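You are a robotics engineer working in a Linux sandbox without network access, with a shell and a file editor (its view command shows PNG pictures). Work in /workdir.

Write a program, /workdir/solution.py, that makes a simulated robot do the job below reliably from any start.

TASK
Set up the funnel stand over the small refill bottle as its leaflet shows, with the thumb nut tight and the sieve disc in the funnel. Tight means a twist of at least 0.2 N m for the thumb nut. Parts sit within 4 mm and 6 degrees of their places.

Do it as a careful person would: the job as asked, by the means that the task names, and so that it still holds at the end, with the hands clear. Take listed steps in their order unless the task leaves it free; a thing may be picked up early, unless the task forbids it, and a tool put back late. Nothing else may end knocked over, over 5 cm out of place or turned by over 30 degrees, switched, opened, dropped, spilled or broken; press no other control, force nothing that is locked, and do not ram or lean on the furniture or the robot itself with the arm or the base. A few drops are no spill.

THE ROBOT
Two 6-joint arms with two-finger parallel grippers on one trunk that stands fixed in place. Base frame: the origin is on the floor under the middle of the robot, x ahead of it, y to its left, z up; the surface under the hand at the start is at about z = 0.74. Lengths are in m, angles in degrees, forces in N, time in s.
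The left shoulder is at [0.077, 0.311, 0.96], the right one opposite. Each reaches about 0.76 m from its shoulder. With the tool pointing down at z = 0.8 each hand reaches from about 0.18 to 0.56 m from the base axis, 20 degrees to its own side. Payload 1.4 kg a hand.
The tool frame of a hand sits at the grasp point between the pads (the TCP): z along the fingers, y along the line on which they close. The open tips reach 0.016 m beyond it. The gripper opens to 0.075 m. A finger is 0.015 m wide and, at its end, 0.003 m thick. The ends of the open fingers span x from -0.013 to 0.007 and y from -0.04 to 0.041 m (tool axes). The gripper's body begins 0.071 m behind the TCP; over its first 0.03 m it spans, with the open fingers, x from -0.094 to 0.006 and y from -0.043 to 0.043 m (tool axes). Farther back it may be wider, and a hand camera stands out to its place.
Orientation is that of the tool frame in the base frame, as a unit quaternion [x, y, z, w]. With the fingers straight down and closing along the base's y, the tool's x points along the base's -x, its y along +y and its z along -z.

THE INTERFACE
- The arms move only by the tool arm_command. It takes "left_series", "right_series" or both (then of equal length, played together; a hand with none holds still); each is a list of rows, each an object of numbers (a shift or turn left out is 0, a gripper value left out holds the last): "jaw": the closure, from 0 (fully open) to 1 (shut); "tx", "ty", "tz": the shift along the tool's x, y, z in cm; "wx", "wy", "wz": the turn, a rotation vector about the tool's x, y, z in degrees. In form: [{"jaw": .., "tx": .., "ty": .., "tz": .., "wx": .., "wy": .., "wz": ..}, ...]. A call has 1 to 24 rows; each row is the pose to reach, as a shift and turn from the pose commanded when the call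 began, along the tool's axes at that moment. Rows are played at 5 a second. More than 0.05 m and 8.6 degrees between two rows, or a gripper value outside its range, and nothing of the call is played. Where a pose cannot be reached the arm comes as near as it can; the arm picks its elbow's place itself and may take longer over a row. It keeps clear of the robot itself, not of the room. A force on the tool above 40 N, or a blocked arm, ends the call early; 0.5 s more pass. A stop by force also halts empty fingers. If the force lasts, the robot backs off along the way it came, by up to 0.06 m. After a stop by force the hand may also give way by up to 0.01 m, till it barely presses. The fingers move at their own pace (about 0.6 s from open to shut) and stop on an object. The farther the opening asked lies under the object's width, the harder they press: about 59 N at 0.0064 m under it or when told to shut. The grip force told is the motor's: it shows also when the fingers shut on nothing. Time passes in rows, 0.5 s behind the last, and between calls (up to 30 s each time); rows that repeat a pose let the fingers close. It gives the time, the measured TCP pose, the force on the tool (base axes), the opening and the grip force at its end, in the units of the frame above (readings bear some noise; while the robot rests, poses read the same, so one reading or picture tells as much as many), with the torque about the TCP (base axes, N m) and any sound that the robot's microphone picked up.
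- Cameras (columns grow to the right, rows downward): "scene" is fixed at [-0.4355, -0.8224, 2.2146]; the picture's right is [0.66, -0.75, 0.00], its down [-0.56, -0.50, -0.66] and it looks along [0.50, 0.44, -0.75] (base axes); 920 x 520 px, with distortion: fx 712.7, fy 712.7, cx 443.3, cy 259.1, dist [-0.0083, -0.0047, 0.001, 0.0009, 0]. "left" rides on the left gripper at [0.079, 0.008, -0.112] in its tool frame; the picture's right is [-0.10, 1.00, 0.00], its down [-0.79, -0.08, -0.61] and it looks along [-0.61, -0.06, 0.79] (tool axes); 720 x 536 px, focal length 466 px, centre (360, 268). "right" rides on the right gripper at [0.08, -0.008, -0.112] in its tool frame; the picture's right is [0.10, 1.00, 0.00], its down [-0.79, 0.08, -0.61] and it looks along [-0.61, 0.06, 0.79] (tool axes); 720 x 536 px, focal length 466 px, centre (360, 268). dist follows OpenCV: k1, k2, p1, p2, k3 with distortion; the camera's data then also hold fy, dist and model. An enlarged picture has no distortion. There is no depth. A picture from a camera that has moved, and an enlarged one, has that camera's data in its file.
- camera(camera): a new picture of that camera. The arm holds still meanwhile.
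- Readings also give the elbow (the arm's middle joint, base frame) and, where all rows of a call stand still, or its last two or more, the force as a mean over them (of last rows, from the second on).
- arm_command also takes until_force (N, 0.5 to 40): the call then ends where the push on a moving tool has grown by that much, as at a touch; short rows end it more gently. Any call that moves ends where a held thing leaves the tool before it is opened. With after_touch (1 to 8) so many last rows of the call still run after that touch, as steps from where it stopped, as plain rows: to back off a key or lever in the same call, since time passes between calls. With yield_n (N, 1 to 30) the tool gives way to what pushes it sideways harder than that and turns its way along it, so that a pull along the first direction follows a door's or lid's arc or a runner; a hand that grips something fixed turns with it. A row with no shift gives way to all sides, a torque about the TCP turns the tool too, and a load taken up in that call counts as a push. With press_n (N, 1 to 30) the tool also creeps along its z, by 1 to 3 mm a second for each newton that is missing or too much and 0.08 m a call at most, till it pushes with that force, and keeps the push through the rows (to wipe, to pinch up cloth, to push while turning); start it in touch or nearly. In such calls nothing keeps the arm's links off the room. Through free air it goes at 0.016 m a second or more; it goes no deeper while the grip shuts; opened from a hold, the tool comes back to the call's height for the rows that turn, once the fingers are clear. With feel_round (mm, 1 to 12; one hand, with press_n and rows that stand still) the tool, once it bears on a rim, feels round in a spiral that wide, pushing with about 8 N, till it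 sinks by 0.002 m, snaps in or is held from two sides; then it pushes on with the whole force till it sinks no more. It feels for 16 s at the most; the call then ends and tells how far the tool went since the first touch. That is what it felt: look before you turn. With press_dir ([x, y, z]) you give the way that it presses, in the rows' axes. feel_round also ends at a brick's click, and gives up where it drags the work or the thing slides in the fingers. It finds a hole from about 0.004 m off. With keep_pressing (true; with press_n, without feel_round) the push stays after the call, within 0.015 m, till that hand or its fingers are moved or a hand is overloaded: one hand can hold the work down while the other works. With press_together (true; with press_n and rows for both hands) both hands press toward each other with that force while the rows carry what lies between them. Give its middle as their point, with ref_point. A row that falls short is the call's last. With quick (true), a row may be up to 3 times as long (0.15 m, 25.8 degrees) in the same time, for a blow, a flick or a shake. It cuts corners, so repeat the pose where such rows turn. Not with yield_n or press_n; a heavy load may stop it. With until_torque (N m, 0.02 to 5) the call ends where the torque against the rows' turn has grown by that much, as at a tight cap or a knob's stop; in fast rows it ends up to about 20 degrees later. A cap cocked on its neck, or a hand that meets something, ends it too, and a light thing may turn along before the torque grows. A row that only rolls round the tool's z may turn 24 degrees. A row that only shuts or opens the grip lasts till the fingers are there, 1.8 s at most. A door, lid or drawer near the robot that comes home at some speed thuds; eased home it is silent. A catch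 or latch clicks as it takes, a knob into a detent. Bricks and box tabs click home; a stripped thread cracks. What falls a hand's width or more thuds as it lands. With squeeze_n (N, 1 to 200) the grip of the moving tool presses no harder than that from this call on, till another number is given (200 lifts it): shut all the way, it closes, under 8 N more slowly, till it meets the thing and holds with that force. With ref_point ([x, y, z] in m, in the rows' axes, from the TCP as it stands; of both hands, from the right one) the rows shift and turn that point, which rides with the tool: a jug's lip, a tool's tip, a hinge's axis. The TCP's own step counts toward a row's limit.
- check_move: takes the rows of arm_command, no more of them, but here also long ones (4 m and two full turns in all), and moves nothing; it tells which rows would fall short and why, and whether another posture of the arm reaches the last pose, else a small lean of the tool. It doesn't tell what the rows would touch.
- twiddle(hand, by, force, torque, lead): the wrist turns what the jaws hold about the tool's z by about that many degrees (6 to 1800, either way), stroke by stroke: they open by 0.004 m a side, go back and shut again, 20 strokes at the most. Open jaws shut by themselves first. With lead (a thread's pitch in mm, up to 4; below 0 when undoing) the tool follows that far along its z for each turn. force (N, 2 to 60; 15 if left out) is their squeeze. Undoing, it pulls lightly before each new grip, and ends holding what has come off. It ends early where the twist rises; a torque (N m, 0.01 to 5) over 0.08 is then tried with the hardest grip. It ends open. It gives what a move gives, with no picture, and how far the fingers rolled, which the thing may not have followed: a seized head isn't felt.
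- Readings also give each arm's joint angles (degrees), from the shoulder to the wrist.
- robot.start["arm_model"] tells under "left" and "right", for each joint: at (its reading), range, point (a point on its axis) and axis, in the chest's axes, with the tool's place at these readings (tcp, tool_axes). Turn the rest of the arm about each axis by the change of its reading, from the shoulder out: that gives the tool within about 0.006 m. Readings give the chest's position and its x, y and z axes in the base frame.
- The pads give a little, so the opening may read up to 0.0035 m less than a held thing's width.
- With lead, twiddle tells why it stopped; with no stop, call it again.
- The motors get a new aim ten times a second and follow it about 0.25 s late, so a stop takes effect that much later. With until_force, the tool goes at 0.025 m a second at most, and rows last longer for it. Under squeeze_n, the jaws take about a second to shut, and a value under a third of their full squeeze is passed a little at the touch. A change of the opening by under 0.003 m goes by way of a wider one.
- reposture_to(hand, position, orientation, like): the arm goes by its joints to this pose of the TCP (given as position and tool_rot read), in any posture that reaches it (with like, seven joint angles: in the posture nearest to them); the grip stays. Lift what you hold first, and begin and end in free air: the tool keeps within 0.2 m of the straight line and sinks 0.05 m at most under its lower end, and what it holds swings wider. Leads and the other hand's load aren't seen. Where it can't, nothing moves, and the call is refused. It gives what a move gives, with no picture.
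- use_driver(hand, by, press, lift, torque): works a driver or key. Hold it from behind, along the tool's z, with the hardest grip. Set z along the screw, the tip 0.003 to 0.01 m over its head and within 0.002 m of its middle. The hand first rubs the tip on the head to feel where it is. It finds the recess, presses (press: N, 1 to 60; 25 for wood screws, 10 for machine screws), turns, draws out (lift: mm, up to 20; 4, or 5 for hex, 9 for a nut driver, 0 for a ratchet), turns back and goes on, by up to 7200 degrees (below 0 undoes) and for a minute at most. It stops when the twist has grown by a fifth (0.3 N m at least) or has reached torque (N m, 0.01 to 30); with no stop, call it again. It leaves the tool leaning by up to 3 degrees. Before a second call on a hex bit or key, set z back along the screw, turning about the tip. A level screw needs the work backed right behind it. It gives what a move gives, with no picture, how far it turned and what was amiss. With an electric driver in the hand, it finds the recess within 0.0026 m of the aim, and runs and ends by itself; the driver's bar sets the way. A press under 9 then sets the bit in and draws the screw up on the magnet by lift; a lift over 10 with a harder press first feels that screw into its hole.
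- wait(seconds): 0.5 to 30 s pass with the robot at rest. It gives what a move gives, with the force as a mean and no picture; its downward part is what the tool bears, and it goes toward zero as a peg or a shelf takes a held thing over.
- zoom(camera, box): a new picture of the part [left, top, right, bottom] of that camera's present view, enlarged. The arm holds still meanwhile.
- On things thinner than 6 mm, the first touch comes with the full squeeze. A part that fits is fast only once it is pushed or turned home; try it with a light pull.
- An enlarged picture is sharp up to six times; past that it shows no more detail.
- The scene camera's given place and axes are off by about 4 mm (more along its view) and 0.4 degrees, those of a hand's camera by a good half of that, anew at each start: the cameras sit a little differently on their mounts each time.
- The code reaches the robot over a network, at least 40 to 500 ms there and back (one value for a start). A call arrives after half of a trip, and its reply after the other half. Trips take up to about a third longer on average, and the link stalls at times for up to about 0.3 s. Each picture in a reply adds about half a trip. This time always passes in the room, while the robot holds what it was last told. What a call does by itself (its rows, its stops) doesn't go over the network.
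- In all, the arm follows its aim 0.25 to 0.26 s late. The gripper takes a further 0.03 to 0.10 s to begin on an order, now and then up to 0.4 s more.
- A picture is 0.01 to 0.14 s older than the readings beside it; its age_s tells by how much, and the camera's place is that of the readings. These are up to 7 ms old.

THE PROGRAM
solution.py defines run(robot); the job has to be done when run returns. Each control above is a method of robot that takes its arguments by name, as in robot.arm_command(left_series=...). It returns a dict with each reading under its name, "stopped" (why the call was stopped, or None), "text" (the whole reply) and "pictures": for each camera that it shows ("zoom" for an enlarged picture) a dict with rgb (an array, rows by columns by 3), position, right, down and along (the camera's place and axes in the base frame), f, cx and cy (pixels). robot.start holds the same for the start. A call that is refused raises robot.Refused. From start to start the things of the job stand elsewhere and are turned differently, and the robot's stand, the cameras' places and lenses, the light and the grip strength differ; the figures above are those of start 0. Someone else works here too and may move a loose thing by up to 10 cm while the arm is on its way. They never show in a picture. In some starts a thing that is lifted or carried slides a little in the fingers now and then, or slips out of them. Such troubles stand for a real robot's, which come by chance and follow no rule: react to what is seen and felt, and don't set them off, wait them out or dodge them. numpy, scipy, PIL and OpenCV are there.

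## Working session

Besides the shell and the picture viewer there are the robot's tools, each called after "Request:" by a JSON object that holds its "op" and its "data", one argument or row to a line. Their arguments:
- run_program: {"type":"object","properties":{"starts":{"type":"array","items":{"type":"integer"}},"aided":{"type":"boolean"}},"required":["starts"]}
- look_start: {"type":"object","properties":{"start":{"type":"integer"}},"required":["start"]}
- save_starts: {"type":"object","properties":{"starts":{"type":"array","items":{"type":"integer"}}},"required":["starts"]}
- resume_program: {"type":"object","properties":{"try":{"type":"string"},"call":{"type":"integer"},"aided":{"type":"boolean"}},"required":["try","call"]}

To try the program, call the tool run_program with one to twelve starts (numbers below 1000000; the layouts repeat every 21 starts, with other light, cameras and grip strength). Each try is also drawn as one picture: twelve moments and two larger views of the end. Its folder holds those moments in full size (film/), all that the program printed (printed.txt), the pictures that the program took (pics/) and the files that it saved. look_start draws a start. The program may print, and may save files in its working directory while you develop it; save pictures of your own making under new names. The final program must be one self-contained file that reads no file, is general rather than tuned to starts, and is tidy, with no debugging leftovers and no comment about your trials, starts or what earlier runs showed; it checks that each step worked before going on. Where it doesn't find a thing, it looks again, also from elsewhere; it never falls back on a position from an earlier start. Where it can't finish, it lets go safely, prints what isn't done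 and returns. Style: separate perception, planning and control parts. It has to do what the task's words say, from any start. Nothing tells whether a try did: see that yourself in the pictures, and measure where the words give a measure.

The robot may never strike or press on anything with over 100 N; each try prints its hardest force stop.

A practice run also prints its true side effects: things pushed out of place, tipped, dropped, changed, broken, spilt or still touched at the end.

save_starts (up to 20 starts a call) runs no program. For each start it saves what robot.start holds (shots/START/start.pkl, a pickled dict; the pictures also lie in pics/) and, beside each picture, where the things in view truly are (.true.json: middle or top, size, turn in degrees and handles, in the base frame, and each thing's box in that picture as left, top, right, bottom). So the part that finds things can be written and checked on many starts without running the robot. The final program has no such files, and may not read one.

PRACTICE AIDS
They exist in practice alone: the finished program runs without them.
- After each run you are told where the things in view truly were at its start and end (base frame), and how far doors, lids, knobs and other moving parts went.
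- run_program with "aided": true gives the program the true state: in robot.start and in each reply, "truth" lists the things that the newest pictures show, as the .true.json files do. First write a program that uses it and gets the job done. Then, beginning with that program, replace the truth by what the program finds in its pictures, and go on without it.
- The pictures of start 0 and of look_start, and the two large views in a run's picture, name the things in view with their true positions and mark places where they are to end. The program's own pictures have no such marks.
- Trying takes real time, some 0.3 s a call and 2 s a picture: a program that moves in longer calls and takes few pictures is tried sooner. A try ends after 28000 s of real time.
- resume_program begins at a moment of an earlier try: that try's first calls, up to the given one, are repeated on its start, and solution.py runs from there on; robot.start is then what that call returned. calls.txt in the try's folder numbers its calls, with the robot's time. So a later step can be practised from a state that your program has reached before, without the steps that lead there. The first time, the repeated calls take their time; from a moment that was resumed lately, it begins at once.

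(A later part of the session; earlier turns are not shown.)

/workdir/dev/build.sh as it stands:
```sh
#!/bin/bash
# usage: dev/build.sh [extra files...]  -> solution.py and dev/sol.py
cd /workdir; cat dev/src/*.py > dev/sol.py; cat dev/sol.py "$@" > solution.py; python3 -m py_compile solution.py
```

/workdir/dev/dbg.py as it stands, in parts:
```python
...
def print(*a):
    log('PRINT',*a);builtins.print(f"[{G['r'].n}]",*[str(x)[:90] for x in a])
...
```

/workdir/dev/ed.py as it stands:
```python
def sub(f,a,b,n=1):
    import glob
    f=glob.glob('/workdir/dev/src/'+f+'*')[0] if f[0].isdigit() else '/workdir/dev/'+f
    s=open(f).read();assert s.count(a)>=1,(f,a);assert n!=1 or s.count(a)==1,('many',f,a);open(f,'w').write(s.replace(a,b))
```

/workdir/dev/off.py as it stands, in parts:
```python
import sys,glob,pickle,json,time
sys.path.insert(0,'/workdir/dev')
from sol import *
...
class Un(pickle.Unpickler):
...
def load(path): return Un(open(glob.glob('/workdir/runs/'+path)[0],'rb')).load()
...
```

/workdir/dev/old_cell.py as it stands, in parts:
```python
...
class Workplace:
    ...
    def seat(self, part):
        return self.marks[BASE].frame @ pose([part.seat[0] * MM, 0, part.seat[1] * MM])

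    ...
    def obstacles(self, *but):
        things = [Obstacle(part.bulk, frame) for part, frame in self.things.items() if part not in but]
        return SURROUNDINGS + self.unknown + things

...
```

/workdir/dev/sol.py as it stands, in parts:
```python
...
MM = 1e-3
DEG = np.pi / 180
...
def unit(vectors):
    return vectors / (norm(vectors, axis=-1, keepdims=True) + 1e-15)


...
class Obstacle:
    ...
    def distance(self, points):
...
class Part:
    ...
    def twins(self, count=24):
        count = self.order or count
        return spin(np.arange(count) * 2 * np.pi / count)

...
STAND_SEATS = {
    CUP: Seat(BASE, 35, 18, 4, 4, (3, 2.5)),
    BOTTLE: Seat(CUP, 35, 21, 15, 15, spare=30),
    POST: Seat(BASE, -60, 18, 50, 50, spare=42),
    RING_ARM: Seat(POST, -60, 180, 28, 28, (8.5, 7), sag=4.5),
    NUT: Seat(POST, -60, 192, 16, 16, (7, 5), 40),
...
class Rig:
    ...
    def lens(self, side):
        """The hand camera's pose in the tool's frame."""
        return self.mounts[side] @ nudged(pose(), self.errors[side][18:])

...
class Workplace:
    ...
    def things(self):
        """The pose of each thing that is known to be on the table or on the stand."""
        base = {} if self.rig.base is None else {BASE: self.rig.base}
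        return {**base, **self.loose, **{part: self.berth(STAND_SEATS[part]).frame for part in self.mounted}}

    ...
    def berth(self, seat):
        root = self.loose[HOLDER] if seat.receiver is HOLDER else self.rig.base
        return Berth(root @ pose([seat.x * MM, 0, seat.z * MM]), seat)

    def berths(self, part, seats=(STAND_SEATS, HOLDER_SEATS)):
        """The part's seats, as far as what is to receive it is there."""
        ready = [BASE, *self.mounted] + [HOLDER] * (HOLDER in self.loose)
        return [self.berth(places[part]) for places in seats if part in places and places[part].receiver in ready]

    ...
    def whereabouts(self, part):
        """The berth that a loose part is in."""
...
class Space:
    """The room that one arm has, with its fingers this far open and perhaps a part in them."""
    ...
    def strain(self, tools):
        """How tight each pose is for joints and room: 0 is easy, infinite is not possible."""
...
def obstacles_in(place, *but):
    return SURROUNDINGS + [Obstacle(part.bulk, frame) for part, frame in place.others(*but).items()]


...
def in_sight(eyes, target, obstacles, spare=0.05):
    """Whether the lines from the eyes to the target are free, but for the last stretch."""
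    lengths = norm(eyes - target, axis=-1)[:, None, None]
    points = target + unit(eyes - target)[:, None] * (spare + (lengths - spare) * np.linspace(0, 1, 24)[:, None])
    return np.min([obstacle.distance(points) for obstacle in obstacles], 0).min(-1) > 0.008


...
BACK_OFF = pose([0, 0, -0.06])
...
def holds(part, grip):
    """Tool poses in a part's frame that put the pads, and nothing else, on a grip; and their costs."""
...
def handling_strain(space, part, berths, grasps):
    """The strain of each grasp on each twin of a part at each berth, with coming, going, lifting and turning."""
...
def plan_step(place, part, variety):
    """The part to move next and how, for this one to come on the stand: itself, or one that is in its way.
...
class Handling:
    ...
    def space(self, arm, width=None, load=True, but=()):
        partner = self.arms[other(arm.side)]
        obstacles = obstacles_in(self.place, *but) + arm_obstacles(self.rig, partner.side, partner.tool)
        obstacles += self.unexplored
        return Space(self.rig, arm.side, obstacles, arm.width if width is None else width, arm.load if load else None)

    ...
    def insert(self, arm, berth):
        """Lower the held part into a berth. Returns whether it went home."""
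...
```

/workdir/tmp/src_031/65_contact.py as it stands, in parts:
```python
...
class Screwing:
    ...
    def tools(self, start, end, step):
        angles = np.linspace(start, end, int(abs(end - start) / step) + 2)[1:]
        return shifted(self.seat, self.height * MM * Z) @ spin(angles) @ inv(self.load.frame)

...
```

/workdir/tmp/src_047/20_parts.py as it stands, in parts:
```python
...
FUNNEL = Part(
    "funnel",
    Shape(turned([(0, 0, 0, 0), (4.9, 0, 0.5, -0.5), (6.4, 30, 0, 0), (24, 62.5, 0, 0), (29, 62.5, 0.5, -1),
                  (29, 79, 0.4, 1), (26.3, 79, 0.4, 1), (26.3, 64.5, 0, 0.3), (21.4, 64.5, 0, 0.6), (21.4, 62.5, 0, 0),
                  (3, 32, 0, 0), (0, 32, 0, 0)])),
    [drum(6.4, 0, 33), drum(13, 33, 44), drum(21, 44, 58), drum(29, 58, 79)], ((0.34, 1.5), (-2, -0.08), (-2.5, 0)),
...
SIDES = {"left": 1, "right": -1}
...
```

View /workdir/tmp/a.png

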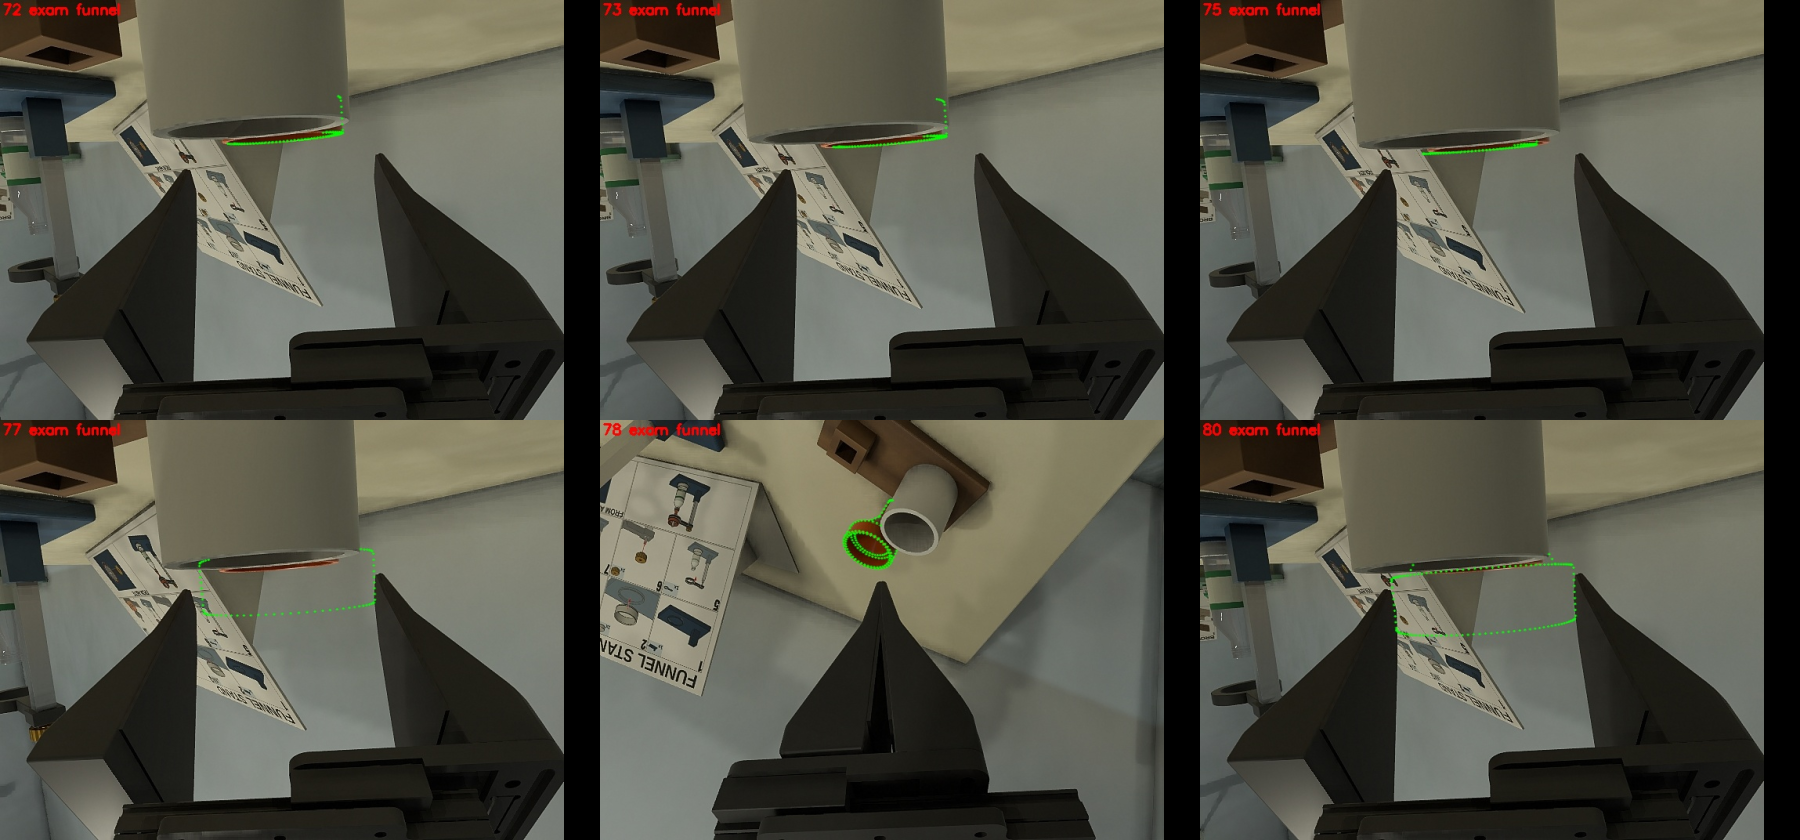

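```bash
cd /workdir && cat dev/src/55_transfers.py dev/src/52_looks.py
```

```text
# ======================================================================================
# Planning: how to take a part so that it can also be put where it belongs
# ======================================================================================

BACK_OFF = pose([0, 0, -0.06])
LEANS = np.arange(-180, 180, 7.5) * DEG
LAYOVER_COST = 1.2


@dataclass
class Transfer:
    side: str
    grip: Grip
    hold: np.ndarray        # the tool's pose in the part's frame
    start: np.ndarray       # the part's pose, turned as it is to be taken
    berth: Berth            # where it is to be left
    cost: float


def holds(part, grip):
    """Tool poses in a part's frame that put the pads, and nothing else, on a grip; and their costs."""
    rotations = np.concatenate([tool_turn(yaw * DEG, LEANS) for yaw in grip.yaws])
    tools = pose((np.array(grip.point) - grip.depth * rotations[..., 2]) * MM, rotations)
    balls = hand_balls(grip.opening * MM)
    room = ((Obstacle(part.bulk).distance(carry(tools, balls[:, :3])) - balls[:, 3]) / balls[:, 4]).min(-1)
    return tools[room > 0], grip.cost + 3 * np.maximum(1 - room[room > 0], 0) ** 2


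def handling_strain(space, part, berths, grasps):
    """The strain of each grasp on each twin of a part at each berth, with coming, going, lifting and turning."""
    frames = np.array([berth.frame for berth in berths])[:, None] @ part.twins()
    tools = frames @ grasps[:, None, None]
    lean, slant = np.arcsin(tools[..., 2, 0].clip(-1, 1)), tools[..., 2, 1]
    strain = np.where((tools[..., 2, 2] < 0.3) & (abs(slant) < 0.6), 0, np.inf)
    hovers = np.multiply.outer([[berth.hover] for berth in berths], Z)
    variants = [(1, tools), (0.6, tools @ BACK_OFF), (0.6, shifted(tools, hovers))]
    strokes = np.array([[berth.seat.stroke * DEG] for berth in berths])
    if strokes.any():
        variants += [(1, frames @ spin(sign * strokes) @ grasps[:, None, None]) for sign in (1, -1)]
    for weight, variant in variants:
        able = np.isfinite(strain)
        if able.any():
            strain[able] = np.maximum(strain[able], weight * space.strain(variant[able]))
    return strain + 0.15 * (lean / (20 * DEG) + 1) ** 2 + 8 * slant ** 2


def table_berths(part, obstacles, frames):
    """Berths for a part in each of these poses, at free spots within easy reach: in the middle, left and right."""
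    spots = table_grid(0.02).reshape(-1, 3)
    spots = spots[(spots[:, 0] > 0.26) & (spots[:, 0] < 0.54) & (spots[:, 1] > -0.5) & (spots[:, 1] < 0.33)]
    room = np.min([obstacle.distance(spots + height * Z) for obstacle in obstacles[1:] for height in (0.01, 0.07)], 0)
    merit = np.minimum(room - part.shape.radius, 0.08) - 0.15 * abs(spots[:, 0] - 0.38)
    free, berths = room > part.shape.radius + 0.01, []
    for y in (0, 0.2, -0.25) * 3:
        if free.any():
            spot = spots[free][(merit - 0.3 * abs(spots[:, 1] - y))[free].argmax()]
            berths += [Berth(shifted(frame, spot * [1, 1, 0])) for frame in frames]
            free &= norm(spots - spot, axis=1) > 0.1
    return berths


def plan_transfer(rig, part, start, goals, layovers, obstacles, variety):
    """The first leg of the easiest way from a berth to one of the goals, with up to two layovers; or None.

    Variety is a random cost on the holds, so that one that has failed is not chosen again and again.
    """
    berths, options, tables = [start, *goals, *layovers], [], []
    for side, grip in itertools.product(SIDES, part.grips):
        grasps, costs = holds(part, grip)
        space = Space(rig, side, obstacles, grip.opening * MM, shut=grip.width * MM)
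        strain = handling_strain(space, part, berths, grasps)
        costs += np.random.default_rng(int(100 * variety)).uniform(0, variety, len(costs))
        tables.append(strain + costs[:, None, None] / 2)
        options += [(side, grip, grasp) for grasp in grasps]
    strain = np.concatenate(tables)
    least = strain.min(-1)
    onward = np.r_[np.inf, np.zeros(len(goals)), np.full(len(layovers), np.inf)]
    for _ in range(2):
        further = (least + (least + onward).min(1, keepdims=True)).min(0) + LAYOVER_COST
        onward[1:] = np.minimum(onward, further)[1:]
    totals = least[:, :1] + least + onward
    option, target = np.unravel_index(totals.argmin(), totals.shape)
    if np.isinf(totals[option, target]):
        return None
    side, grip, grasp = options[option]
    starts, ends = (berth.frame @ part.twins() for berth in (start, berths[target]))
    sweep = effort(joints_for(side, starts @ grasp)[:, None], joints_for(side, ends @ grasp))
    twin = (strain[option, 0, :, None] + strain[option, target] + 0.5 * sweep).min(1).argmin()
    return Transfer(side, grip, grasp, starts[twin], berths[target], totals[option, target])


def plan_putting(space, tool, load, berths):
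    """Of these berths the easiest for a part as it is held, turned as it is to be left; None if none will do."""
    if not berths:
        return None
    strain = handling_strain(space, load.part, berths, inv(load.frame)[None] @ pose(-0.005 * Z))[0]
    frames = np.array([berth.frame for berth in berths])[:, None] @ load.part.twins()
    strain += 0.5 * effort(joints_for(space.side, frames @ inv(load.frame)), joints_for(space.side, tool))
    berth, twin = np.unravel_index(strain.argmin(), strain.shape)
    return Berth(frames[berth, twin], berths[berth].seat) if np.isfinite(strain.min()) else None


def plan_retreat(space, tool):
    """Where to draw an open hand back to: straight behind it, unless the joints or the room call for another way."""
    ways = np.array([(60, 0), (50, 10), (40, 25), (25, 40), (40, 0), (0, 50), (25, 0)]) * MM
    ends = np.array([shifted(tool @ pose(-back * Z), up * Z) for back, up in ways])
    return ends[(np.minimum(space.strain(ends), 9) + 0.5 * np.arange(len(ends))).argmin()]


def lies_over(upper, upper_frame, part, frame):
    """Whether a thing is in the way of lifting a part."""
    points = carry(frame, part_balls(part)[:, :3]) + np.multiply.outer(np.arange(0.012, 0.07, 0.01), Z)[:, None]
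    return Obstacle(upper.bulk, upper_frame).distance(points).min() < 0.008


def easiest_corner(space, mouth, load):
    """The corner of a square hole over which the held post can best be leant."""
    corners = np.array([[1, 1, 0], [1, -1, 0], [-1, 1, 0], [-1, -1, 0]]) @ mouth[:3, :3].T
    frames = np.array([[tilted_in(mouth, corner, 10, 3, height) for height in (16, -2)] for corner in corners])
    costs = space.strain(frames @ inv(load.frame)).max(1) - 0.1 * corners @ outward(space.side, mouth)
    return corners[costs.argmin()]


def stroke_ends(space, frame, load):
    """How far the held nut can be turned back and on from a pose without strain."""
    ends, limit = [], space.strain(frame @ inv(load.frame)) + 0.15
    for sign in (1, -1):
        angles = sign * np.arange(25, 61, 5) * DEG
        easy = np.cumprod(space.strain(frame @ spin(angles) @ inv(load.frame)) < limit)
        ends.append(angles[max(0, easy.sum() - 1)])
    return ends


def tilted_in(mouth, corner, tilt, inset, height):
    """The post's pose when it leans over a corner of its foot, with that corner inset and raised by so many mm."""
    swing = unit(np.cross(Z, corner)) * tilt * DEG
    return shifted(pivoted(mouth, mouth[:3, 3] + 0.008 * corner, swing), (height * Z - inset * corner) * MM)


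def parking(place, part):
    """Berths off the stand where a part can be left: its seat in the holder, and places on the table."""
    frames = np.concatenate([part.lying(rest, 30 * DEG) for rest in part.layovers])
    return place.berths(part, [HOLDER_SEATS]), table_berths(part, obstacles_in(place), frames)


def refuges(place, arm):
    """Lists of berths for the part in a hand, from the safest to those where it may topple: upright, and as held."""
    part = arm.load.part
    holder, table = parking(place, part)
    yield [*holder, *table, arm.load.origin]
    yield table
    yield table_berths(part, obstacles_in(place), part.lying((0, 0), 30 * DEG))
    points = carry(arm.held, part_balls(part)[:, :3])
    frame = shifted(arm.held, -np.r_[points[:, :2].mean(0), points[:, 2].min() - TABLE])
    yield table_berths(part, obstacles_in(place), spin(np.arange(0, 360, 30) * DEG) @ frame)


def plan_move(place, part, goals, variety, *ignored):
    """The first transfer on a loose part's way to one of the goals; None if there is no way."""
    start, obstacles = place.whereabouts(part), obstacles_in(place, part, *ignored)
    transfer = plan_transfer(place.rig, part, start, goals, [], obstacles, variety)
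    if transfer is None or transfer.cost > 2 + variety / 4:
        transfer = plan_transfer(place.rig, part, start, goals, sum(parking(place, part), []), obstacles, variety)
    return transfer


def plan_step(place, part, variety):
    """The part to move next and how, for this one to come on the stand: itself, or one that is in its way.

    The transfer is None if there is no way.
    """
    frame, goals = place.loose[part], place.berths(part, [STAND_SEATS])
    others = [thing for thing in place.loose if thing.grips and thing is not part]
    blockers = [thing for thing in others if lies_over(thing, place.loose[thing], part, frame)]
    transfer = None if blockers else plan_move(place, part, goals, variety)
    if not blockers and (transfer is None or transfer.cost > 3.3 + variety):
        for thing in others:
            if min(norm(place.loose[thing][:2, 3] - end[:2, 3]) for end in (frame, goals[0].frame)) < 0.17:
                eased = plan_move(place, part, goals, variety, thing)
                if eased and (transfer is None or eased.cost < transfer.cost - 1):
                    blockers.append(thing)
    for thing in blockers:
        for berths in filter(None, parking(place, thing)):
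            aside = plan_move(place, thing, berths, variety)
            if aside:
                return thing, aside
    return part, transfer


# ======================================================================================
# Planning: places to look from
# ======================================================================================

LOOKING_TURNS = np.array([tool_turn(yaw * DEG, lean * DEG) @ turn(roll * DEG * X) for yaw in range(-180, 180, 20)
                          for lean in range(-40, 61, 20) for roll in (-25, 0, 25)])


def vantages(space, targets, distances):
    """Reachable tool poses that have one of the targets in the clear part of the picture, and their strain."""
    lens = space.rig.lens(space.side)
    offsets = lens[:3, 3] + np.multiply.outer(distances, lens[:3, :3] @ unit(Z - 0.29 * Y))
    places = np.reshape(targets, (-1, 1, 1, 3)) - np.einsum("rij,dj->dri", LOOKING_TURNS, offsets)
    tools = pose(places, LOOKING_TURNS).reshape(-1, 4, 4)
    tools = tools[tools[:, 0, 3] > 0.16]
    strain = space.strain(tools)
    return tools[strain < 2], strain[strain < 2]


def coverage(lenses, points):
    """How well each of many hand cameras would show each point: 0 to 1."""
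    x, y, z = np.moveaxis(carry(inv(lenses), points), -1, 0)
    sight = lenses[:, None, :3, 3] - points
    distance = norm(sight, axis=-1)
    inside = (abs(x) < 0.68 * z) & (y > -0.5 * z) & (y < -0.06 * z)
    inside &= points[:, 2] + sight[..., 2] * (points[:, 0] - 0.21) / np.maximum(-sight[..., 0], 1e-3) > PLATFORM[3] * MM
    return inside * np.minimum(1, sight[..., 2] / distance / 0.7) * np.minimum(1, 0.5 / distance)


def in_sight(eyes, target, obstacles, spare=0.05):
    """Whether the lines from the eyes to the target are free, but for the last stretch."""
    lengths = norm(eyes - target, axis=-1)[:, None, None]
    points = target + unit(eyes - target)[:, None] * (spare + (lengths - spare) * np.linspace(0, 1, 24)[:, None])
    return np.min([obstacle.distance(points) for obstacle in obstacles], 0).min(-1) > 0.008


def searching_looks(spaces, focus, count, rng):
    """Hands and tool poses that between them show the whole table, and first what is around the focus, if any."""
    sides, postures, tools, strains, shown = [], [], [], [], []
    for space in spaces:
        targets = [[x, y * SIDES[space.side], TABLE] for x in (0.3, 0.5) for y in (0, 0.2, 0.42)]
        poses, strain = vantages(space, targets + ([] if focus is None else [[*focus[:2], TABLE]]), [0.36, 0.46])
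        sides += [space.side] * len(poses)
        postures.extend(space.rig.joints(space.side, poses))
        shown.extend(coverage(poses @ space.rig.lens(space.side), WORK_AREA))
        tools.extend(poses)
        strains.extend(strain)
    sides, postures, shown, costs = np.array(sides), np.array(postures), np.array(shown), 10 * np.array(strains)
    costs += rng.uniform(0, 10, len(costs))
    wanted = np.ones(len(WORK_AREA))
    if focus is not None:
        wanted = 0.3 + 4 * np.exp(-(norm(WORK_AREA[:, :2] - focus[:2], axis=1) / 0.2) ** 2)
    looks = []
    for _ in range(min(count, len(tools))):
        best = (shown @ wanted - costs).argmax()
        looks.append((str(sides[best]), tools[best]))
        wanted = wanted * (1 - 0.95 * shown[best]) ** 2
        costs = costs + 100 * (sides == sides[best]) * (effort(postures, postures[best]) < 0.15)
    return looks


def circling_looks(space, point, count):
    """Tool poses that look down on a point with the joints in ways that are as unlike as can be."""
    tools, strain = vantages(space, [point], [0.28, 0.36, 0.44])
    tools = tools[(coverage(tools @ space.rig.lens(space.side), point[None])[:, 0] > 0.85) & (strain < 1)]
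    postures, looks = space.rig.joints(space.side, tools), []
    novelty = 9 - effort(postures, RESTING_JOINTS[space.side])
    for _ in range(min(count, len(tools))):
        looks.append(tools[novelty.argmax()])
        novelty = np.minimum(novelty, norm((postures - postures[novelty.argmax()]) * [2, 1, 1, 1, 1, 0.6], axis=1))
    return looks


def watching_looks(space, tool, point, partner, blockers):
    """Tool poses, the best first, that see a point across the line of sight of the partner hand, and keep off it."""
    rig, side = space.rig, space.side
    room = Space(rig, side, space.obstacles + [Obstacle([drum(130, -60, 150)], pose(partner[:3, 3]))])
    tools, strain = vantages(room, [point], [0.3, 0.38, 0.46, 0.54, 0.62])
    sights = (tools @ rig.lens(side))[:, :3, 3] - point
    across = np.sin(angle_between(sights, (partner @ rig.lens(other(side)))[:3, 3] - point))
    costs = strain + 4 * (1 - across) + 4 * (unit(sights)[:, 2] - 0.45) ** 2 + norm(sights, axis=1)
    costs += 0.5 * effort(rig.joints(side, tools), rig.joints(side, tool))
    free = in_sight(sights + point, point, blockers + [Obstacle(HAND_BULK, partner)])
    return tools[free][costs[free].argsort()]
```

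```bash
cd /workdir && cat dev/src/50_planning.py
```

```text
# ======================================================================================
# Planning: free space and routes
# ======================================================================================

def rod(start, end, radius_mm):
    return Obstacle([drum(radius_mm, -radius_mm, norm(end - start) / MM + radius_mm)], along(start, end))


SURROUNDINGS = [
    Obstacle([brick(2000, 2000, 0, TABLE / MM)]),
    Obstacle([brick(*PLATFORM), drum(90, 0, 790), drum(60, 860, 1600, -40)]),
    *(Obstacle([drum(75, 860, 1020)], pose(shoulder(side) * [1, 1, 0])) for side in SIDES),
    Obstacle([brick(2000, 500, 0, 2000)], pose([0, 1.08, 0])),
    Obstacle([brick(2000, 500, 0, 2000)], pose([0, -1.26, 0])),
]
# Where the tallest things may stand, for as long as they have not been found.
UNEXPLORED = [Obstacle([brick(1000, 1000, 0, 945, 1170), brick(500, 1000, 0, 1010, 1060)])]
RESTING_JOINTS = {side: np.array([25 * sign, -12, 98, 72, 0, 0]) * DEG for side, sign in SIDES.items()}
# Stops near the ends of a route: so far up, back toward the shoulder, and ahead of the robot.
DETOURS = np.array([(40, 0, 0), (90, 10, 0), (160, 40, 0), (70, 70, 0), (250, 80, 0), (0, 0, 40), (40, 0, 60)]) * MM
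SWEEPS = np.array([0.45, 0.45, 0.35, 0.2, 0.2, 0.12])       # metres per radian of each joint


def outward(side, frame):
    """The level direction from a shoulder to a pose."""
    return unit((frame[:3, 3] - shoulder(side)) * [1, 1, 0])


def hand_balls(width, shut=None):
    """Balls that cover the hand, perhaps also as it shuts to a width: centre, radius, and the comfortable gap."""
    balls = []
    for z, back, thick in ((16, -6, 3), (8, -11, 3.5), (-2, -18, 5), (-16, -27, 7), (-33, -45, 15), (-48, -94, 30)):
        xs = np.linspace(back, 7, 2 + (7 - back) // 22)
        for x, y, sign in itertools.product(xs, ((shut or width) / MM / 2, width / MM / 2 + thick), (1, -1)):
            balls.append([x, sign * y, z, 0, 1 + (16 - z) / 10])
    balls += [[x, y, -75, 17, 10] for x in (-80, -56, -32, -8) for y in (-36, -12, 12, 36)]
    balls += [[-44, 0, z, 38, 15] for z in (-110, -145, -180)]
    balls += [[86, 0, -124, 21, 12], [50, 0, -125, 13, 12], [15, 0, -125, 13, 12]]
    return np.array(balls) * MM


def part_balls(part):
    """Points on the surface of a part, in the form of hand_balls."""
    points = []
    for x, bottom, top, half_x, half_y, corner in part.bulk:
        rim = np.array([[1, 1], [1, 0], [1, -1], [0, -1], [-1, -1], [-1, 0], [-1, 1], [0, 1]], float)
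        rim = (unit(rim) if corner else rim) * [half_x, half_y] + [x, 0]
        points += [[*xy, z, 0, 3] for xy in rim for z in np.linspace(bottom, top, 2 + int(top - bottom) // 40)]
    return np.array(points) * MM


def effort(joints, others):
    """About how far the arm sweeps between postures, in metres."""
    return norm((joints - others) * SWEEPS, axis=-1)


def cheapest_way(costs):
    """The legs from node 0 to node 1 of a graph; none if the two are not connected."""
    before, nodes = dijkstra(costs, indices=0, return_predecessors=True)[1], [1]
    while before[nodes[0]] >= 0:
        nodes.insert(0, before[nodes[0]])
    return list(zip(nodes, nodes[1:]))


class Space:
    """The room that one arm has, with its fingers this far open and perhaps a part in them."""

    def __init__(self, rig, side, obstacles, width=OPEN, load=None, shut=None):
        self.rig, self.side, self.obstacles = rig, side, obstacles
        balls = hand_balls(width, shut)
        if load:
            held = part_balls(load.part)
            balls = np.vstack([balls, np.c_[carry(load.frame, held[:, :3]), held[:, 3:]]])
        self.centres = balls[:, :3]
        self.radii = np.r_[balls[:, 3], 0.048, np.full(9, 0.045)]
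        self.comfort = np.r_[balls[:, 4], np.full(10, 0.02)]

    def gaps(self, joints):
        """The distance of each ball of the arm from the nearest obstacle."""
        points, axes, tool = self.rig.links(self.side, joints)
        shares = np.linspace(0, 1, 7)[:, None]
        arm = [points[..., 4:5, :] + 0.07 * axes[..., 4:5, :], (points[..., 3:4, :] + points[..., 4:5, :]) / 2,
               points[..., 2:3, :] * shares + points[..., 3:4, :] * (1 - shares),
               0.75 * points[..., 2:3, :] + 0.25 * points[..., 1:2, :]]
        centres = np.concatenate([carry(tool, self.centres), *arm], -2)
        return np.min([obstacle.distance(centres) for obstacle in self.obstacles], 0) - self.radii

    def strain(self, tools):
        """How tight each pose is for joints and room: 0 is easy, infinite is not possible."""
        joints = self.rig.joints(self.side, tools).reshape(-1, 6)
        margin, strain = joint_margin(joints), np.full(len(joints), np.inf)
        able = margin > 1.5 * DEG
        if able.any():
            room = (self.gaps(joints[able]) / self.comfort).min(-1)
            strain[able] = np.where(room > 0, 3 * np.maximum(1 - room, 0) ** 2, np.inf)
            strain[able] += 2 * np.maximum(1 - margin[able] / (18 * DEG), 0) ** 2
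            strain[able] += np.clip((STEADY_ELBOW - joints[able, 2]) / (10 * DEG), 0, 1.4) ** 2
        return strain.reshape(tools.shape[:-2])

    def stops(self, start, goal):
        """Postures that a route may pass, the first two its ends, and the cost of passing each."""
        rng, ends = np.random.default_rng(0), self.rig.joints(self.side, np.array([start, goal]))
        tools = [shifted(end, up * Z - back * outward(self.side, end) + ahead * X)
                 for end in (start, goal) for up, back, ahead in DETOURS]
        for between in self.rig.links(self.side, np.linspace(*ends, 40))[2]:
            between[:3, 3] = [*(between[:2, 3] + rng.normal([-0.05, 0], 0.08)), rng.uniform(0.9, 1.2)]
            tools.append(between)
        usual = np.vstack([ends, self.rig.joints(self.side, np.array(tools))])
        wriggles = (ends + rng.normal(0, 0.04, (40, 2, 6)) / SWEEPS).reshape(-1, 6)
        return np.vstack([usual, wriggles]), np.r_[np.full(len(usual), 0.05), np.full(len(wriggles), 0.5)]

    def route(self, start, goal, wanted=0.025):
        """Tool poses that lead from start to goal, well clear of everything; None if there are none."""
        joints, tolls = self.stops(start, goal)
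        if joint_margin(joints[1]) < 0:
            return None
        ends, near_ends = np.array([start, goal])[:, :3, 3], self.gaps(joints[:2]).min(-1) - 0.002

        def clear(postures):
            travel = norm(self.rig.links(self.side, postures)[2][:, None, :3, 3] - ends, axis=-1)
            return self.gaps(postures).min(-1) > np.minimum(wanted, (near_ends + 0.25 * travel).min(-1))

        usable = np.r_[True, True, clear(joints[2:]) & (joint_margin(joints[2:]) > 3 * DEG)]
        lengths, legs = effort(joints[:, None], joints), {}
        costs = np.where(usable[:, None] & usable, lengths + tolls, np.inf)
        while len(legs) < 600 and (way := cheapest_way(costs)):
            for a, b in way:
                if (a, b) not in legs:
                    legs[a, b] = np.linspace(joints[a], joints[b], 2 + int(lengths[a, b] / 0.02))[1:]
                    if not clear(legs[a, b]).all():
                        costs[a, b] = np.inf
                        break
            else:
                return self.rig.links(self.side, np.vstack([np.vstack([legs[leg], legs[leg][-1]]) for leg in way]))[2]
        return None


HAND_BULK = [brick(10, 42, -15, 16, -3), brick(30, 55, -45, -15, -22), brick(52, 70, -90, -45, -44),
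             drum(34, -205, -90, -44), brick(60, 20, -142, -108, 42)]


def arm_obstacles(rig, side, tool):
    points, axes, _ = rig.links(side, rig.joints(side, tool))
    return [Obstacle(HAND_BULK, tool, 0.01), rod(points[1], points[2], 55), rod(points[2], points[3], 55),
            rod(points[3], points[4], 50), rod(points[4], points[4] + 0.06 * axes[4], 55)]


def obstacles_in(place, *but):
    return SURROUNDINGS + [Obstacle(part.bulk, frame) for part, frame in place.others(*but).items()]
```

```bash
cd /workdir && cat > tmp/e1.py <<'EOF'
import sys;sys.path.insert(0,'dev')
from ed import sub
sub('52','''def in_sight(eyes, target, obstacles, spare=0.05):
    """Whether the lines from the eyes to the target are free, but for the last stretch."""
    lengths = norm(eyes - target, axis=-1)[:, None, None]
    points = target + unit(eyes - target)[:, None] * (spare + (lengths - spare) * np.linspace(0, 1, 24)[:, None])
    return np.min([obstacle.distance(points) for obstacle in obstacles], 0).min(-1) > 0.008
''','''def in_sight(eyes, targets, obstacles, spare=0.05):
    """Whether the lines from the eyes to the targets are free, but for the last stretch."""
    points = np.linspace(targets + spare * unit(eyes - targets), eyes, 24)
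    return np.min([obstacle.distance(points) for obstacle in obstacles], (0, 1)) > 0.008
''')
sub('55','''LAYOVER_COST = 1.2
''','''LAYOVER_COST, BLIND_COST = 1.2, 1.0
''')
sub('55','''def table_berths(part''','''def blind(space, tools):
    """Whether something hides the place of each grasp from the hand's camera as the hand comes."""
    eyes = (tools @ BACK_OFF @ space.rig.lens(space.side))[..., :3, 3]
    return ~in_sight(eyes, tools[..., :3, 3], space.obstacles[1:], 0.035)


def table_berths(part''')
sub('55','''        strain = handling_strain(space, part, berths, grasps)
        costs +=''','''        strain = handling_strain(space, part, berths, grasps)
        strain[:, 0] += BLIND_COST * blind(space, start.frame @ part.twins() @ grasps[:, None])
        costs +=''')
sub('70','MOST_SKEW = 1.1 * DEG ','MOST_SKEW = 0.9 * DEG ')
EOF
python3 tmp/e1.py && cat dev/src/*.py > dev/sol.py && grep -n "class Obstacle" -A32 dev/src/10_geometry.py && cat > tmp/cmp1.py <<'EOF'
import sys;sys.path.insert(0,'/workdir/dev')
from off import *
import os
def desc(p,t):
    if t is None: return 'None'
    T=t.start@t.hold
    return f"{p.name} {t.side} g{p.grips.index(t.grip)} lean {np.arcsin(-T[2,0])/DEG:.0f} az {np.arctan2(T[1,1],T[0,1])/DEG:.0f} c{t.cost:.2f} -> {t.berth.seat.receiver.name if t.berth.seat.receiver else 'table'}"
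n=ch=0
for run in sys.argv[1:]:
  for f in sorted(glob.glob(f'/workdir/runs/{run}/job*.pkl'),key=lambda f:(f.split('/')[-2],int(f.split('job')[-1][:-4]))):
    h,j=Un(open(f,'rb')).load();w=h.place
    und=[p for p in STAND_SEATS if p not in w.mounted]
    if h.unexplored or not und or und[0] not in w.loose or any(a.load for a in h.arms.values()): continue
    out=[]
    for c in (0,1.0):
        sol.BLIND_COST=c;t0=time.process_time();out.append(desc(*plan_step(w,und[0],0)));dt=time.process_time()-t0
    n+=1
    if out[0]!=out[1]: ch+=1;print(f.split('runs/')[1],'|',out[0],'|',out[1],'%.1fs'%dt,flush=True)
print(n,ch)
EOF
timeout 550 python3 tmp/cmp1.py 047_start327 047_start32[0-3]
```

```text
235:class Obstacle:
236-    """A rough solid of rounded prisms: x, bottom, top, half length, half width, corner radius."""
237-
238-    def __init__(self, bulk, frame=pose(), padding=0.0):
239-        self.bulk, self.back, self.padding = np.array(bulk, float) * MM, inv(frame), padding
240-
241-    def distance(self, points):
242-        x, y, z = np.moveaxis(points @ self.back[:3, :3].T + self.back[:3, 3], -1, 0)
243-        nearest = np.inf
244-        for middle, bottom, top, half_x, half_y, corner in self.bulk:
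245-            flat = beyond(abs(x - middle) - half_x + corner, abs(y) - half_y + corner) - corner
246-            nearest = np.minimum(nearest, beyond(flat, np.maximum(bottom - z, z - top)))
247-        return nearest - self.padding
248-
249-
250-def beyond(a, b):
251-    """Signed distance from a corner, given those from its two sides."""
252-    return np.sqrt(np.maximum(a, 0) ** 2 + np.maximum(b, 0) ** 2) + np.minimum(np.maximum(a, b), 0)
047_start327/job455.pkl | funnel left g1 lean 60 az 46 c1.51 -> ring arm | funnel left g1 lean 60 az 46 c2.51 -> ring arm 59.0s
047_start327/job503.pkl | funnel left g1 lean 60 az 46 c1.51 -> ring arm | funnel left g1 lean 60 az 46 c2.51 -> ring arm 51.0s
047_start327/job506.pkl | funnel left g1 lean 60 az 46 c1.51 -> ring arm | funnel left g1 lean 60 az 46 c2.51 -> ring arm 55.3s
047_start327/job519.pkl | funnel left g0 lean 59 az 50 c1.18 -> ring arm | funnel left g0 lean 59 az 20 c1.30 -> ring arm 0.4s
047_start327/job550.pkl | funnel left g1 lean 60 az 45 c1.35 -> ring arm | funnel left g1 lean 60 az 45 c2.35 -> ring arm 61.1s
047_start327/job570.pkl | funnel left g1 lean 60 az 45 c1.35 -> ring arm | funnel left g1 lean 60 az 45 c2.35 -> ring arm 50.0s
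64 6
```

```bash
cd /workdir && cat > tmp/cmp2.py <<'EOF'
import sys;sys.path.insert(0,'/workdir/dev')
from off import *
h,j=load('047_start327/job506.pkl');w=h.place;part=FUNNEL
print({p.name:(T[:3,3]*1e3).round().tolist() for p,T in w.things.items()})
start,obs=w.whereabouts(part),obstacles_in(w,part);goals=w.berths(part,[STAND_SEATS])
print(part.grips, len(part.twins()))
for side in SIDES:
  for gi,grip in enumerate(part.grips):
    grasps,costs=holds(part,grip);sp=Space(w.rig,side,obs,grip.opening*MM,shut=grip.width*MM)
    st=handling_strain(sp,part,[start,*goals],grasps)+costs[:,None,None]/2
    tools=start.frame@part.twins()@grasps[:,None];b=blind(sp,tools)
    tot=st[:,0]+st[:,1].min(-1)[:,None]
    for k in np.argsort(tot,axis=None)[:10]:
        g,t=np.unravel_index(k,tot.shape);T=tools[g,t]
        if np.isfinite(tot[g,t]): print(side,gi,'lean %.0f az %.0f cost %.2f'%(np.arcsin(-T[2,0])/DEG,np.arctan2(T[1,1],T[0,1])/DEG,tot[g,t]),b[g,t],'eye',((T@BACK_OFF@w.rig.lens(side))[:3,3]*1e3).round())
EOF
python3 tmp/cmp2.py; grep -n "^FUNNEL" -A8 dev/src/20_parts.py; python3 dev/show.py 047_start327 71,76,82,83
```

```text
{'base': [517.0, -104.0, 740.0], 'leaflet': [648.0, -179.0, 742.0], 'holder': [503.0, 216.0, 742.0], 'funnel': [570.0, 215.0, 738.0], 'sieve disc': [517.0, -291.0, 740.0], 'drip cup': [516.0, -139.0, 758.0], 'bottle': [516.0, -139.0, 761.0], 'post': [518.0, -44.0, 758.0], 'ring arm': [518.0, -44.0, 920.0], 'thumb nut': [518.0, -44.0, 932.0]}
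(Grip(point=(0, 0, 73), width=58, opening=75, depth=11, yaws=(0,), cost=0), Grip(point=(0, 0, 77), width=58, opening=75, depth=11, yaws=(0,), cost=0.15), Grip(point=(0, 0, 67), width=58, opening=75, depth=11, yaws=(0,), cost=1)) 24
left 0 lean 53 az 46 cost 2.50 True eye [435. 358. 860.]
left 0 lean 53 az 61 cost 2.50 True eye [403. 318. 860.]
left 0 lean 53 az 76 cost 2.51 True eye [382. 271. 859.]
left 0 lean 52 az 31 cost 2.66 True eye [477. 388. 860.]
left 0 lean 60 az 46 cost 3.67 True eye [432. 361. 834.]
left 0 lean 60 az 31 cost 3.70 True eye [474. 392. 834.]
left 0 lean 60 az 76 cost 3.78 True eye [377. 272. 833.]
left 0 lean 60 az 61 cost 3.78 True eye [399. 320. 833.]
left 1 lean 60 az 46 cost 1.51 True eye [432. 361. 838.]
left 1 lean 60 az 61 cost 1.55 True eye [399. 320. 837.]
left 1 lean 60 az 76 cost 1.63 True eye [377. 272. 837.]
left 1 lean 60 az 31 cost 2.14 True eye [474. 392. 838.]
148:FUNNEL = Part(
149-    "funnel",
150-    Shape(turned([(0, 0, 0, 0), (4.9, 0, 0.5, -0.5), (6.4, 30, 0, 0), (24, 62.5, 0, 0), (29, 62.5, 0.5, -1),
151-                  (29, 79, 0.4, 1), (26.3, 79, 0.4, 1), (26.3, 64.5, 0, 0.3), (21.4, 64.5, 0, 0.6), (21.4, 62.5, 0, 0),
152-                  (3, 32, 0, 0), (0, 32, 0, 0)])),
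153-    [drum(6.4, 0, 33), drum(13, 33, 44), drum(21, 44, 58), drum(29, 58, 79)], ((0.34, 1.5), (-2, -0.08), (-2.5, 0)),
154-    order=0, rests=((0, 0), (180, 79), (69, 4.6)), layovers=((69, 4.6), (90, 29), (103, 46)),
155-    grips=(Grip((0, 0, 73), 58, 75), Grip((0, 0, 77), 58, 75, cost=0.15), Grip((0, 0, 67), 58, 75, cost=1)),
156-    squeeze=40)
4
```

View /workdir/tmp/a.png

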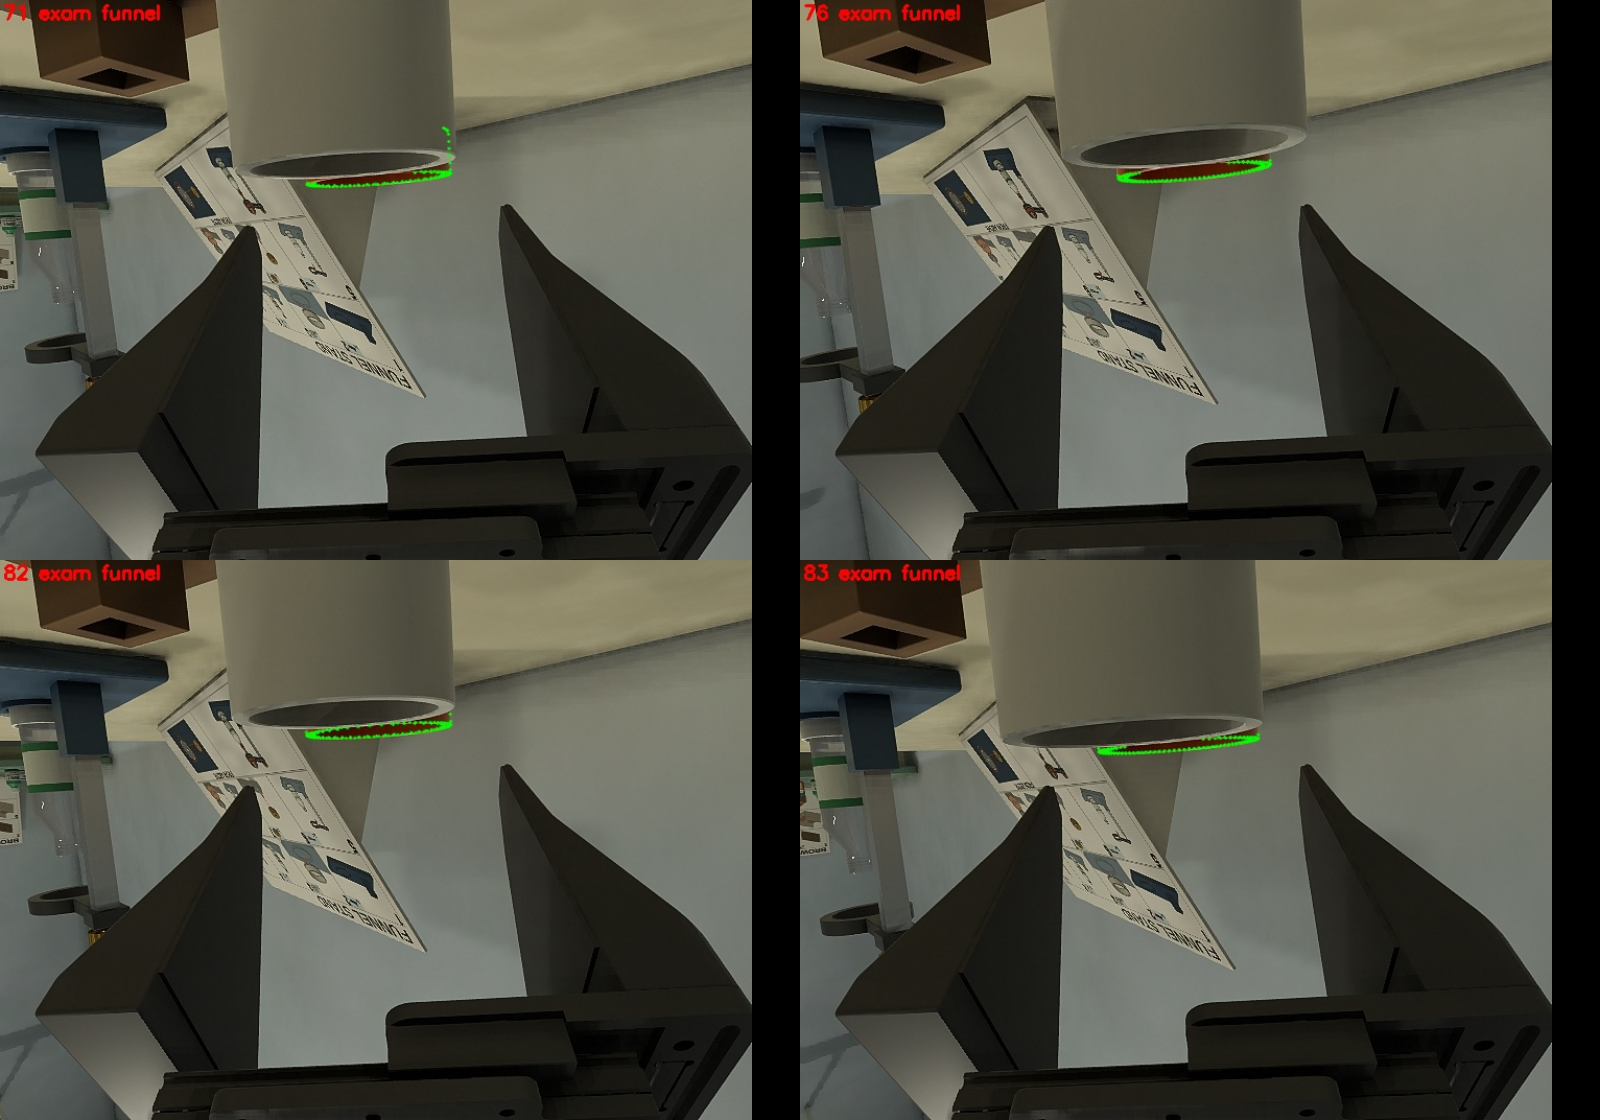

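```bash
cd /workdir && (timeout 560 python3 tmp/cmp1.py '045_start21[2-9]' '045_start22*' > tmp/c1.txt 2>&1 &) ; timeout 560 python3 tmp/cmp1.py '046_start22[135678]' '046_start23*' '047_start32[4569]' > tmp/c2.txt 2>&1; sleep 5; cat tmp/c1.txt tmp/c2.txt | cut -c1-220
```

```text
146 0
```

```bash
cd /workdir && sleep 45; cat tmp/c1.txt tmp/c2.txt | cut -c1-220; pgrep -f cmp1.py; grep -n "in_sight" dev/src/*
```

```text
146 0
13128
13130
dev/src/52_looks.py:32:def in_sight(eyes, targets, obstacles, spare=0.05):
dev/src/52_looks.py:84:    free = in_sight(sights + point, point, blockers + [Obstacle(HAND_BULK, partner)])
dev/src/55_transfers.py:52:    return ~in_sight(eyes, tools[..., :3, 3], space.obstacles[1:], 0.035)
```

```bash
cd /workdir && for i in $(seq 40); do pgrep -f cmp1.py >/dev/null || break; sleep 10; done; cat tmp/c1.txt | cut -c1-220
```

```text
(no output)
```

```bash
cd /workdir && cat dev/src/10_geometry.py | head -130
```

```text
"""Set up the funnel stand over the refill bottle, in the order of its leaflet.

Perception fits the known shapes of the kit to the cameras' pictures. Planning chooses hands, holds,
routes and places to look from. Control moves the soft arms and seats the parts with a light touch.
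The job at the end ties these together; it looks before each grasp and after each release.
"""
import itertools
from contextlib import suppress
from dataclasses import dataclass, replace

import cv2
import numpy as np
from numpy.linalg import inv, norm
from scipy.sparse.csgraph import dijkstra
from scipy.spatial.transform import Rotation

MM = 1e-3
DEG = np.pi / 180
TABLE = 0.74
X, Y, Z = np.eye(3)


class Setback(Exception):
    """A step did not work out. It may be tried again."""


class Blocked(Setback):
    """An arm found no way, or was stopped on it."""


# ======================================================================================
# Geometry: poses are 4 x 4 matrices, small changes of pose are (shift, rotation vector)
# ======================================================================================

def turn(vector):
    vector = np.asarray(vector, float)
    return Rotation.from_rotvec(vector.reshape(-1, 3)).as_matrix().reshape(vector.shape + (3,))


def turn_vector(rotation):
    return Rotation.from_matrix(rotation).as_rotvec()


def pose(place=(0, 0, 0), rotation=np.eye(3)):
    place = np.asarray(place, float)
    frame = np.zeros(np.broadcast_shapes(place.shape[:-1], rotation.shape[:-2]) + (4, 4))
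    frame[..., :3, :3], frame[..., :3, 3], frame[..., 3, 3] = rotation, place, 1
    return frame


def spin(angle):
    return pose(rotation=turn(np.multiply.outer(angle, Z)))


def shifted(frame, shift):
    return pose(shift) @ frame


def nudged(frame, change):
    return pose(frame[:3, 3] + change[..., :3], turn(change[..., 3:]) @ frame[:3, :3])


def gap(frame, origin):
    """The change that takes origin to frame."""
    return np.r_[frame[:3, 3] - origin[:3, 3], turn_vector(frame[:3, :3] @ origin[:3, :3].T)]


def carry(frame, points):
    """Points given in a frame (or in each of many), expressed outside it."""
    points = np.asarray(points, float)
    moved = np.atleast_2d(points) @ np.swapaxes(frame[..., :3, :3], -1, -2) + frame[..., None, :3, 3]
    return moved[..., 0, :] if points.ndim == 1 else moved


def unit(vectors):
    return vectors / (norm(vectors, axis=-1, keepdims=True) + 1e-15)


def dot(a, b):
    return (a * b).sum(-1)


def angle_between(a, b):
    return np.arccos(np.clip(dot(unit(a), unit(b)), -1, 1))


def both(rotation):
    """A rotation that acts on both halves of a change of pose."""
    return np.kron(np.eye(2), rotation)


def belief(shifts_mm, turns_deg, axes=np.eye(3)):
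    """The information matrix of a pose that is known this well along and about the axes."""
    spread = np.r_[np.ones(3) * shifts_mm * MM, np.ones(3) * turns_deg * DEG]
    return both(axes) @ np.diag(spread ** -2) @ both(axes).T


def loosened(information, floor):
    """Information after an error that is known as well as floor has been added."""
    return information - information @ np.linalg.solve(information + floor, information)


def seen_at(information, lever):
    """Information about a pose, for a point of the same body from which lever leads to its origin."""
    transport = np.eye(6)
    transport[:3, 3:] = np.cross(np.eye(3), lever).T
    return transport.T @ information @ transport


def pivoted(frame, point, vector):
    return pose(point, turn(vector)) @ pose(-point) @ frame


def tool_turn(yaw, lean):
    """Tool axes with level closing line, the fingers leaning from straight down toward yaw."""
    return turn(np.multiply.outer(yaw, Z)) @ turn(np.multiply.outer(-lean, Y)) @ np.diag([-1., 1, -1])


def along(start, end):
    """A pose at start whose z leads to end."""
    return pose(start, turn(unit(np.cross(Z, end - start) + 1e-9 * X) * angle_between(Z, end - start)))


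def straight(start, end, step=0.02, step_angle=5 * DEG):
    """Evenly spaced poses after start, up to end."""
    change = gap(end, start)
    count = int(max(1, np.ceil(norm(change[:3]) / step), np.ceil(norm(change[3:]) / step_angle)))
    return nudged(start, np.outer(np.arange(1, count + 1) / count, change))
```

```bash
cd /workdir && dev/build.sh && awk 'length>120' solution.py | wc -l && grep -c "development only" solution.py; rm -rf tmp/src_048; cp -r dev/src tmp/src_048; cp solution.py tmp/solution_048.py; wc -l solution.py
```

```text
0
0
2401 solution.py
```

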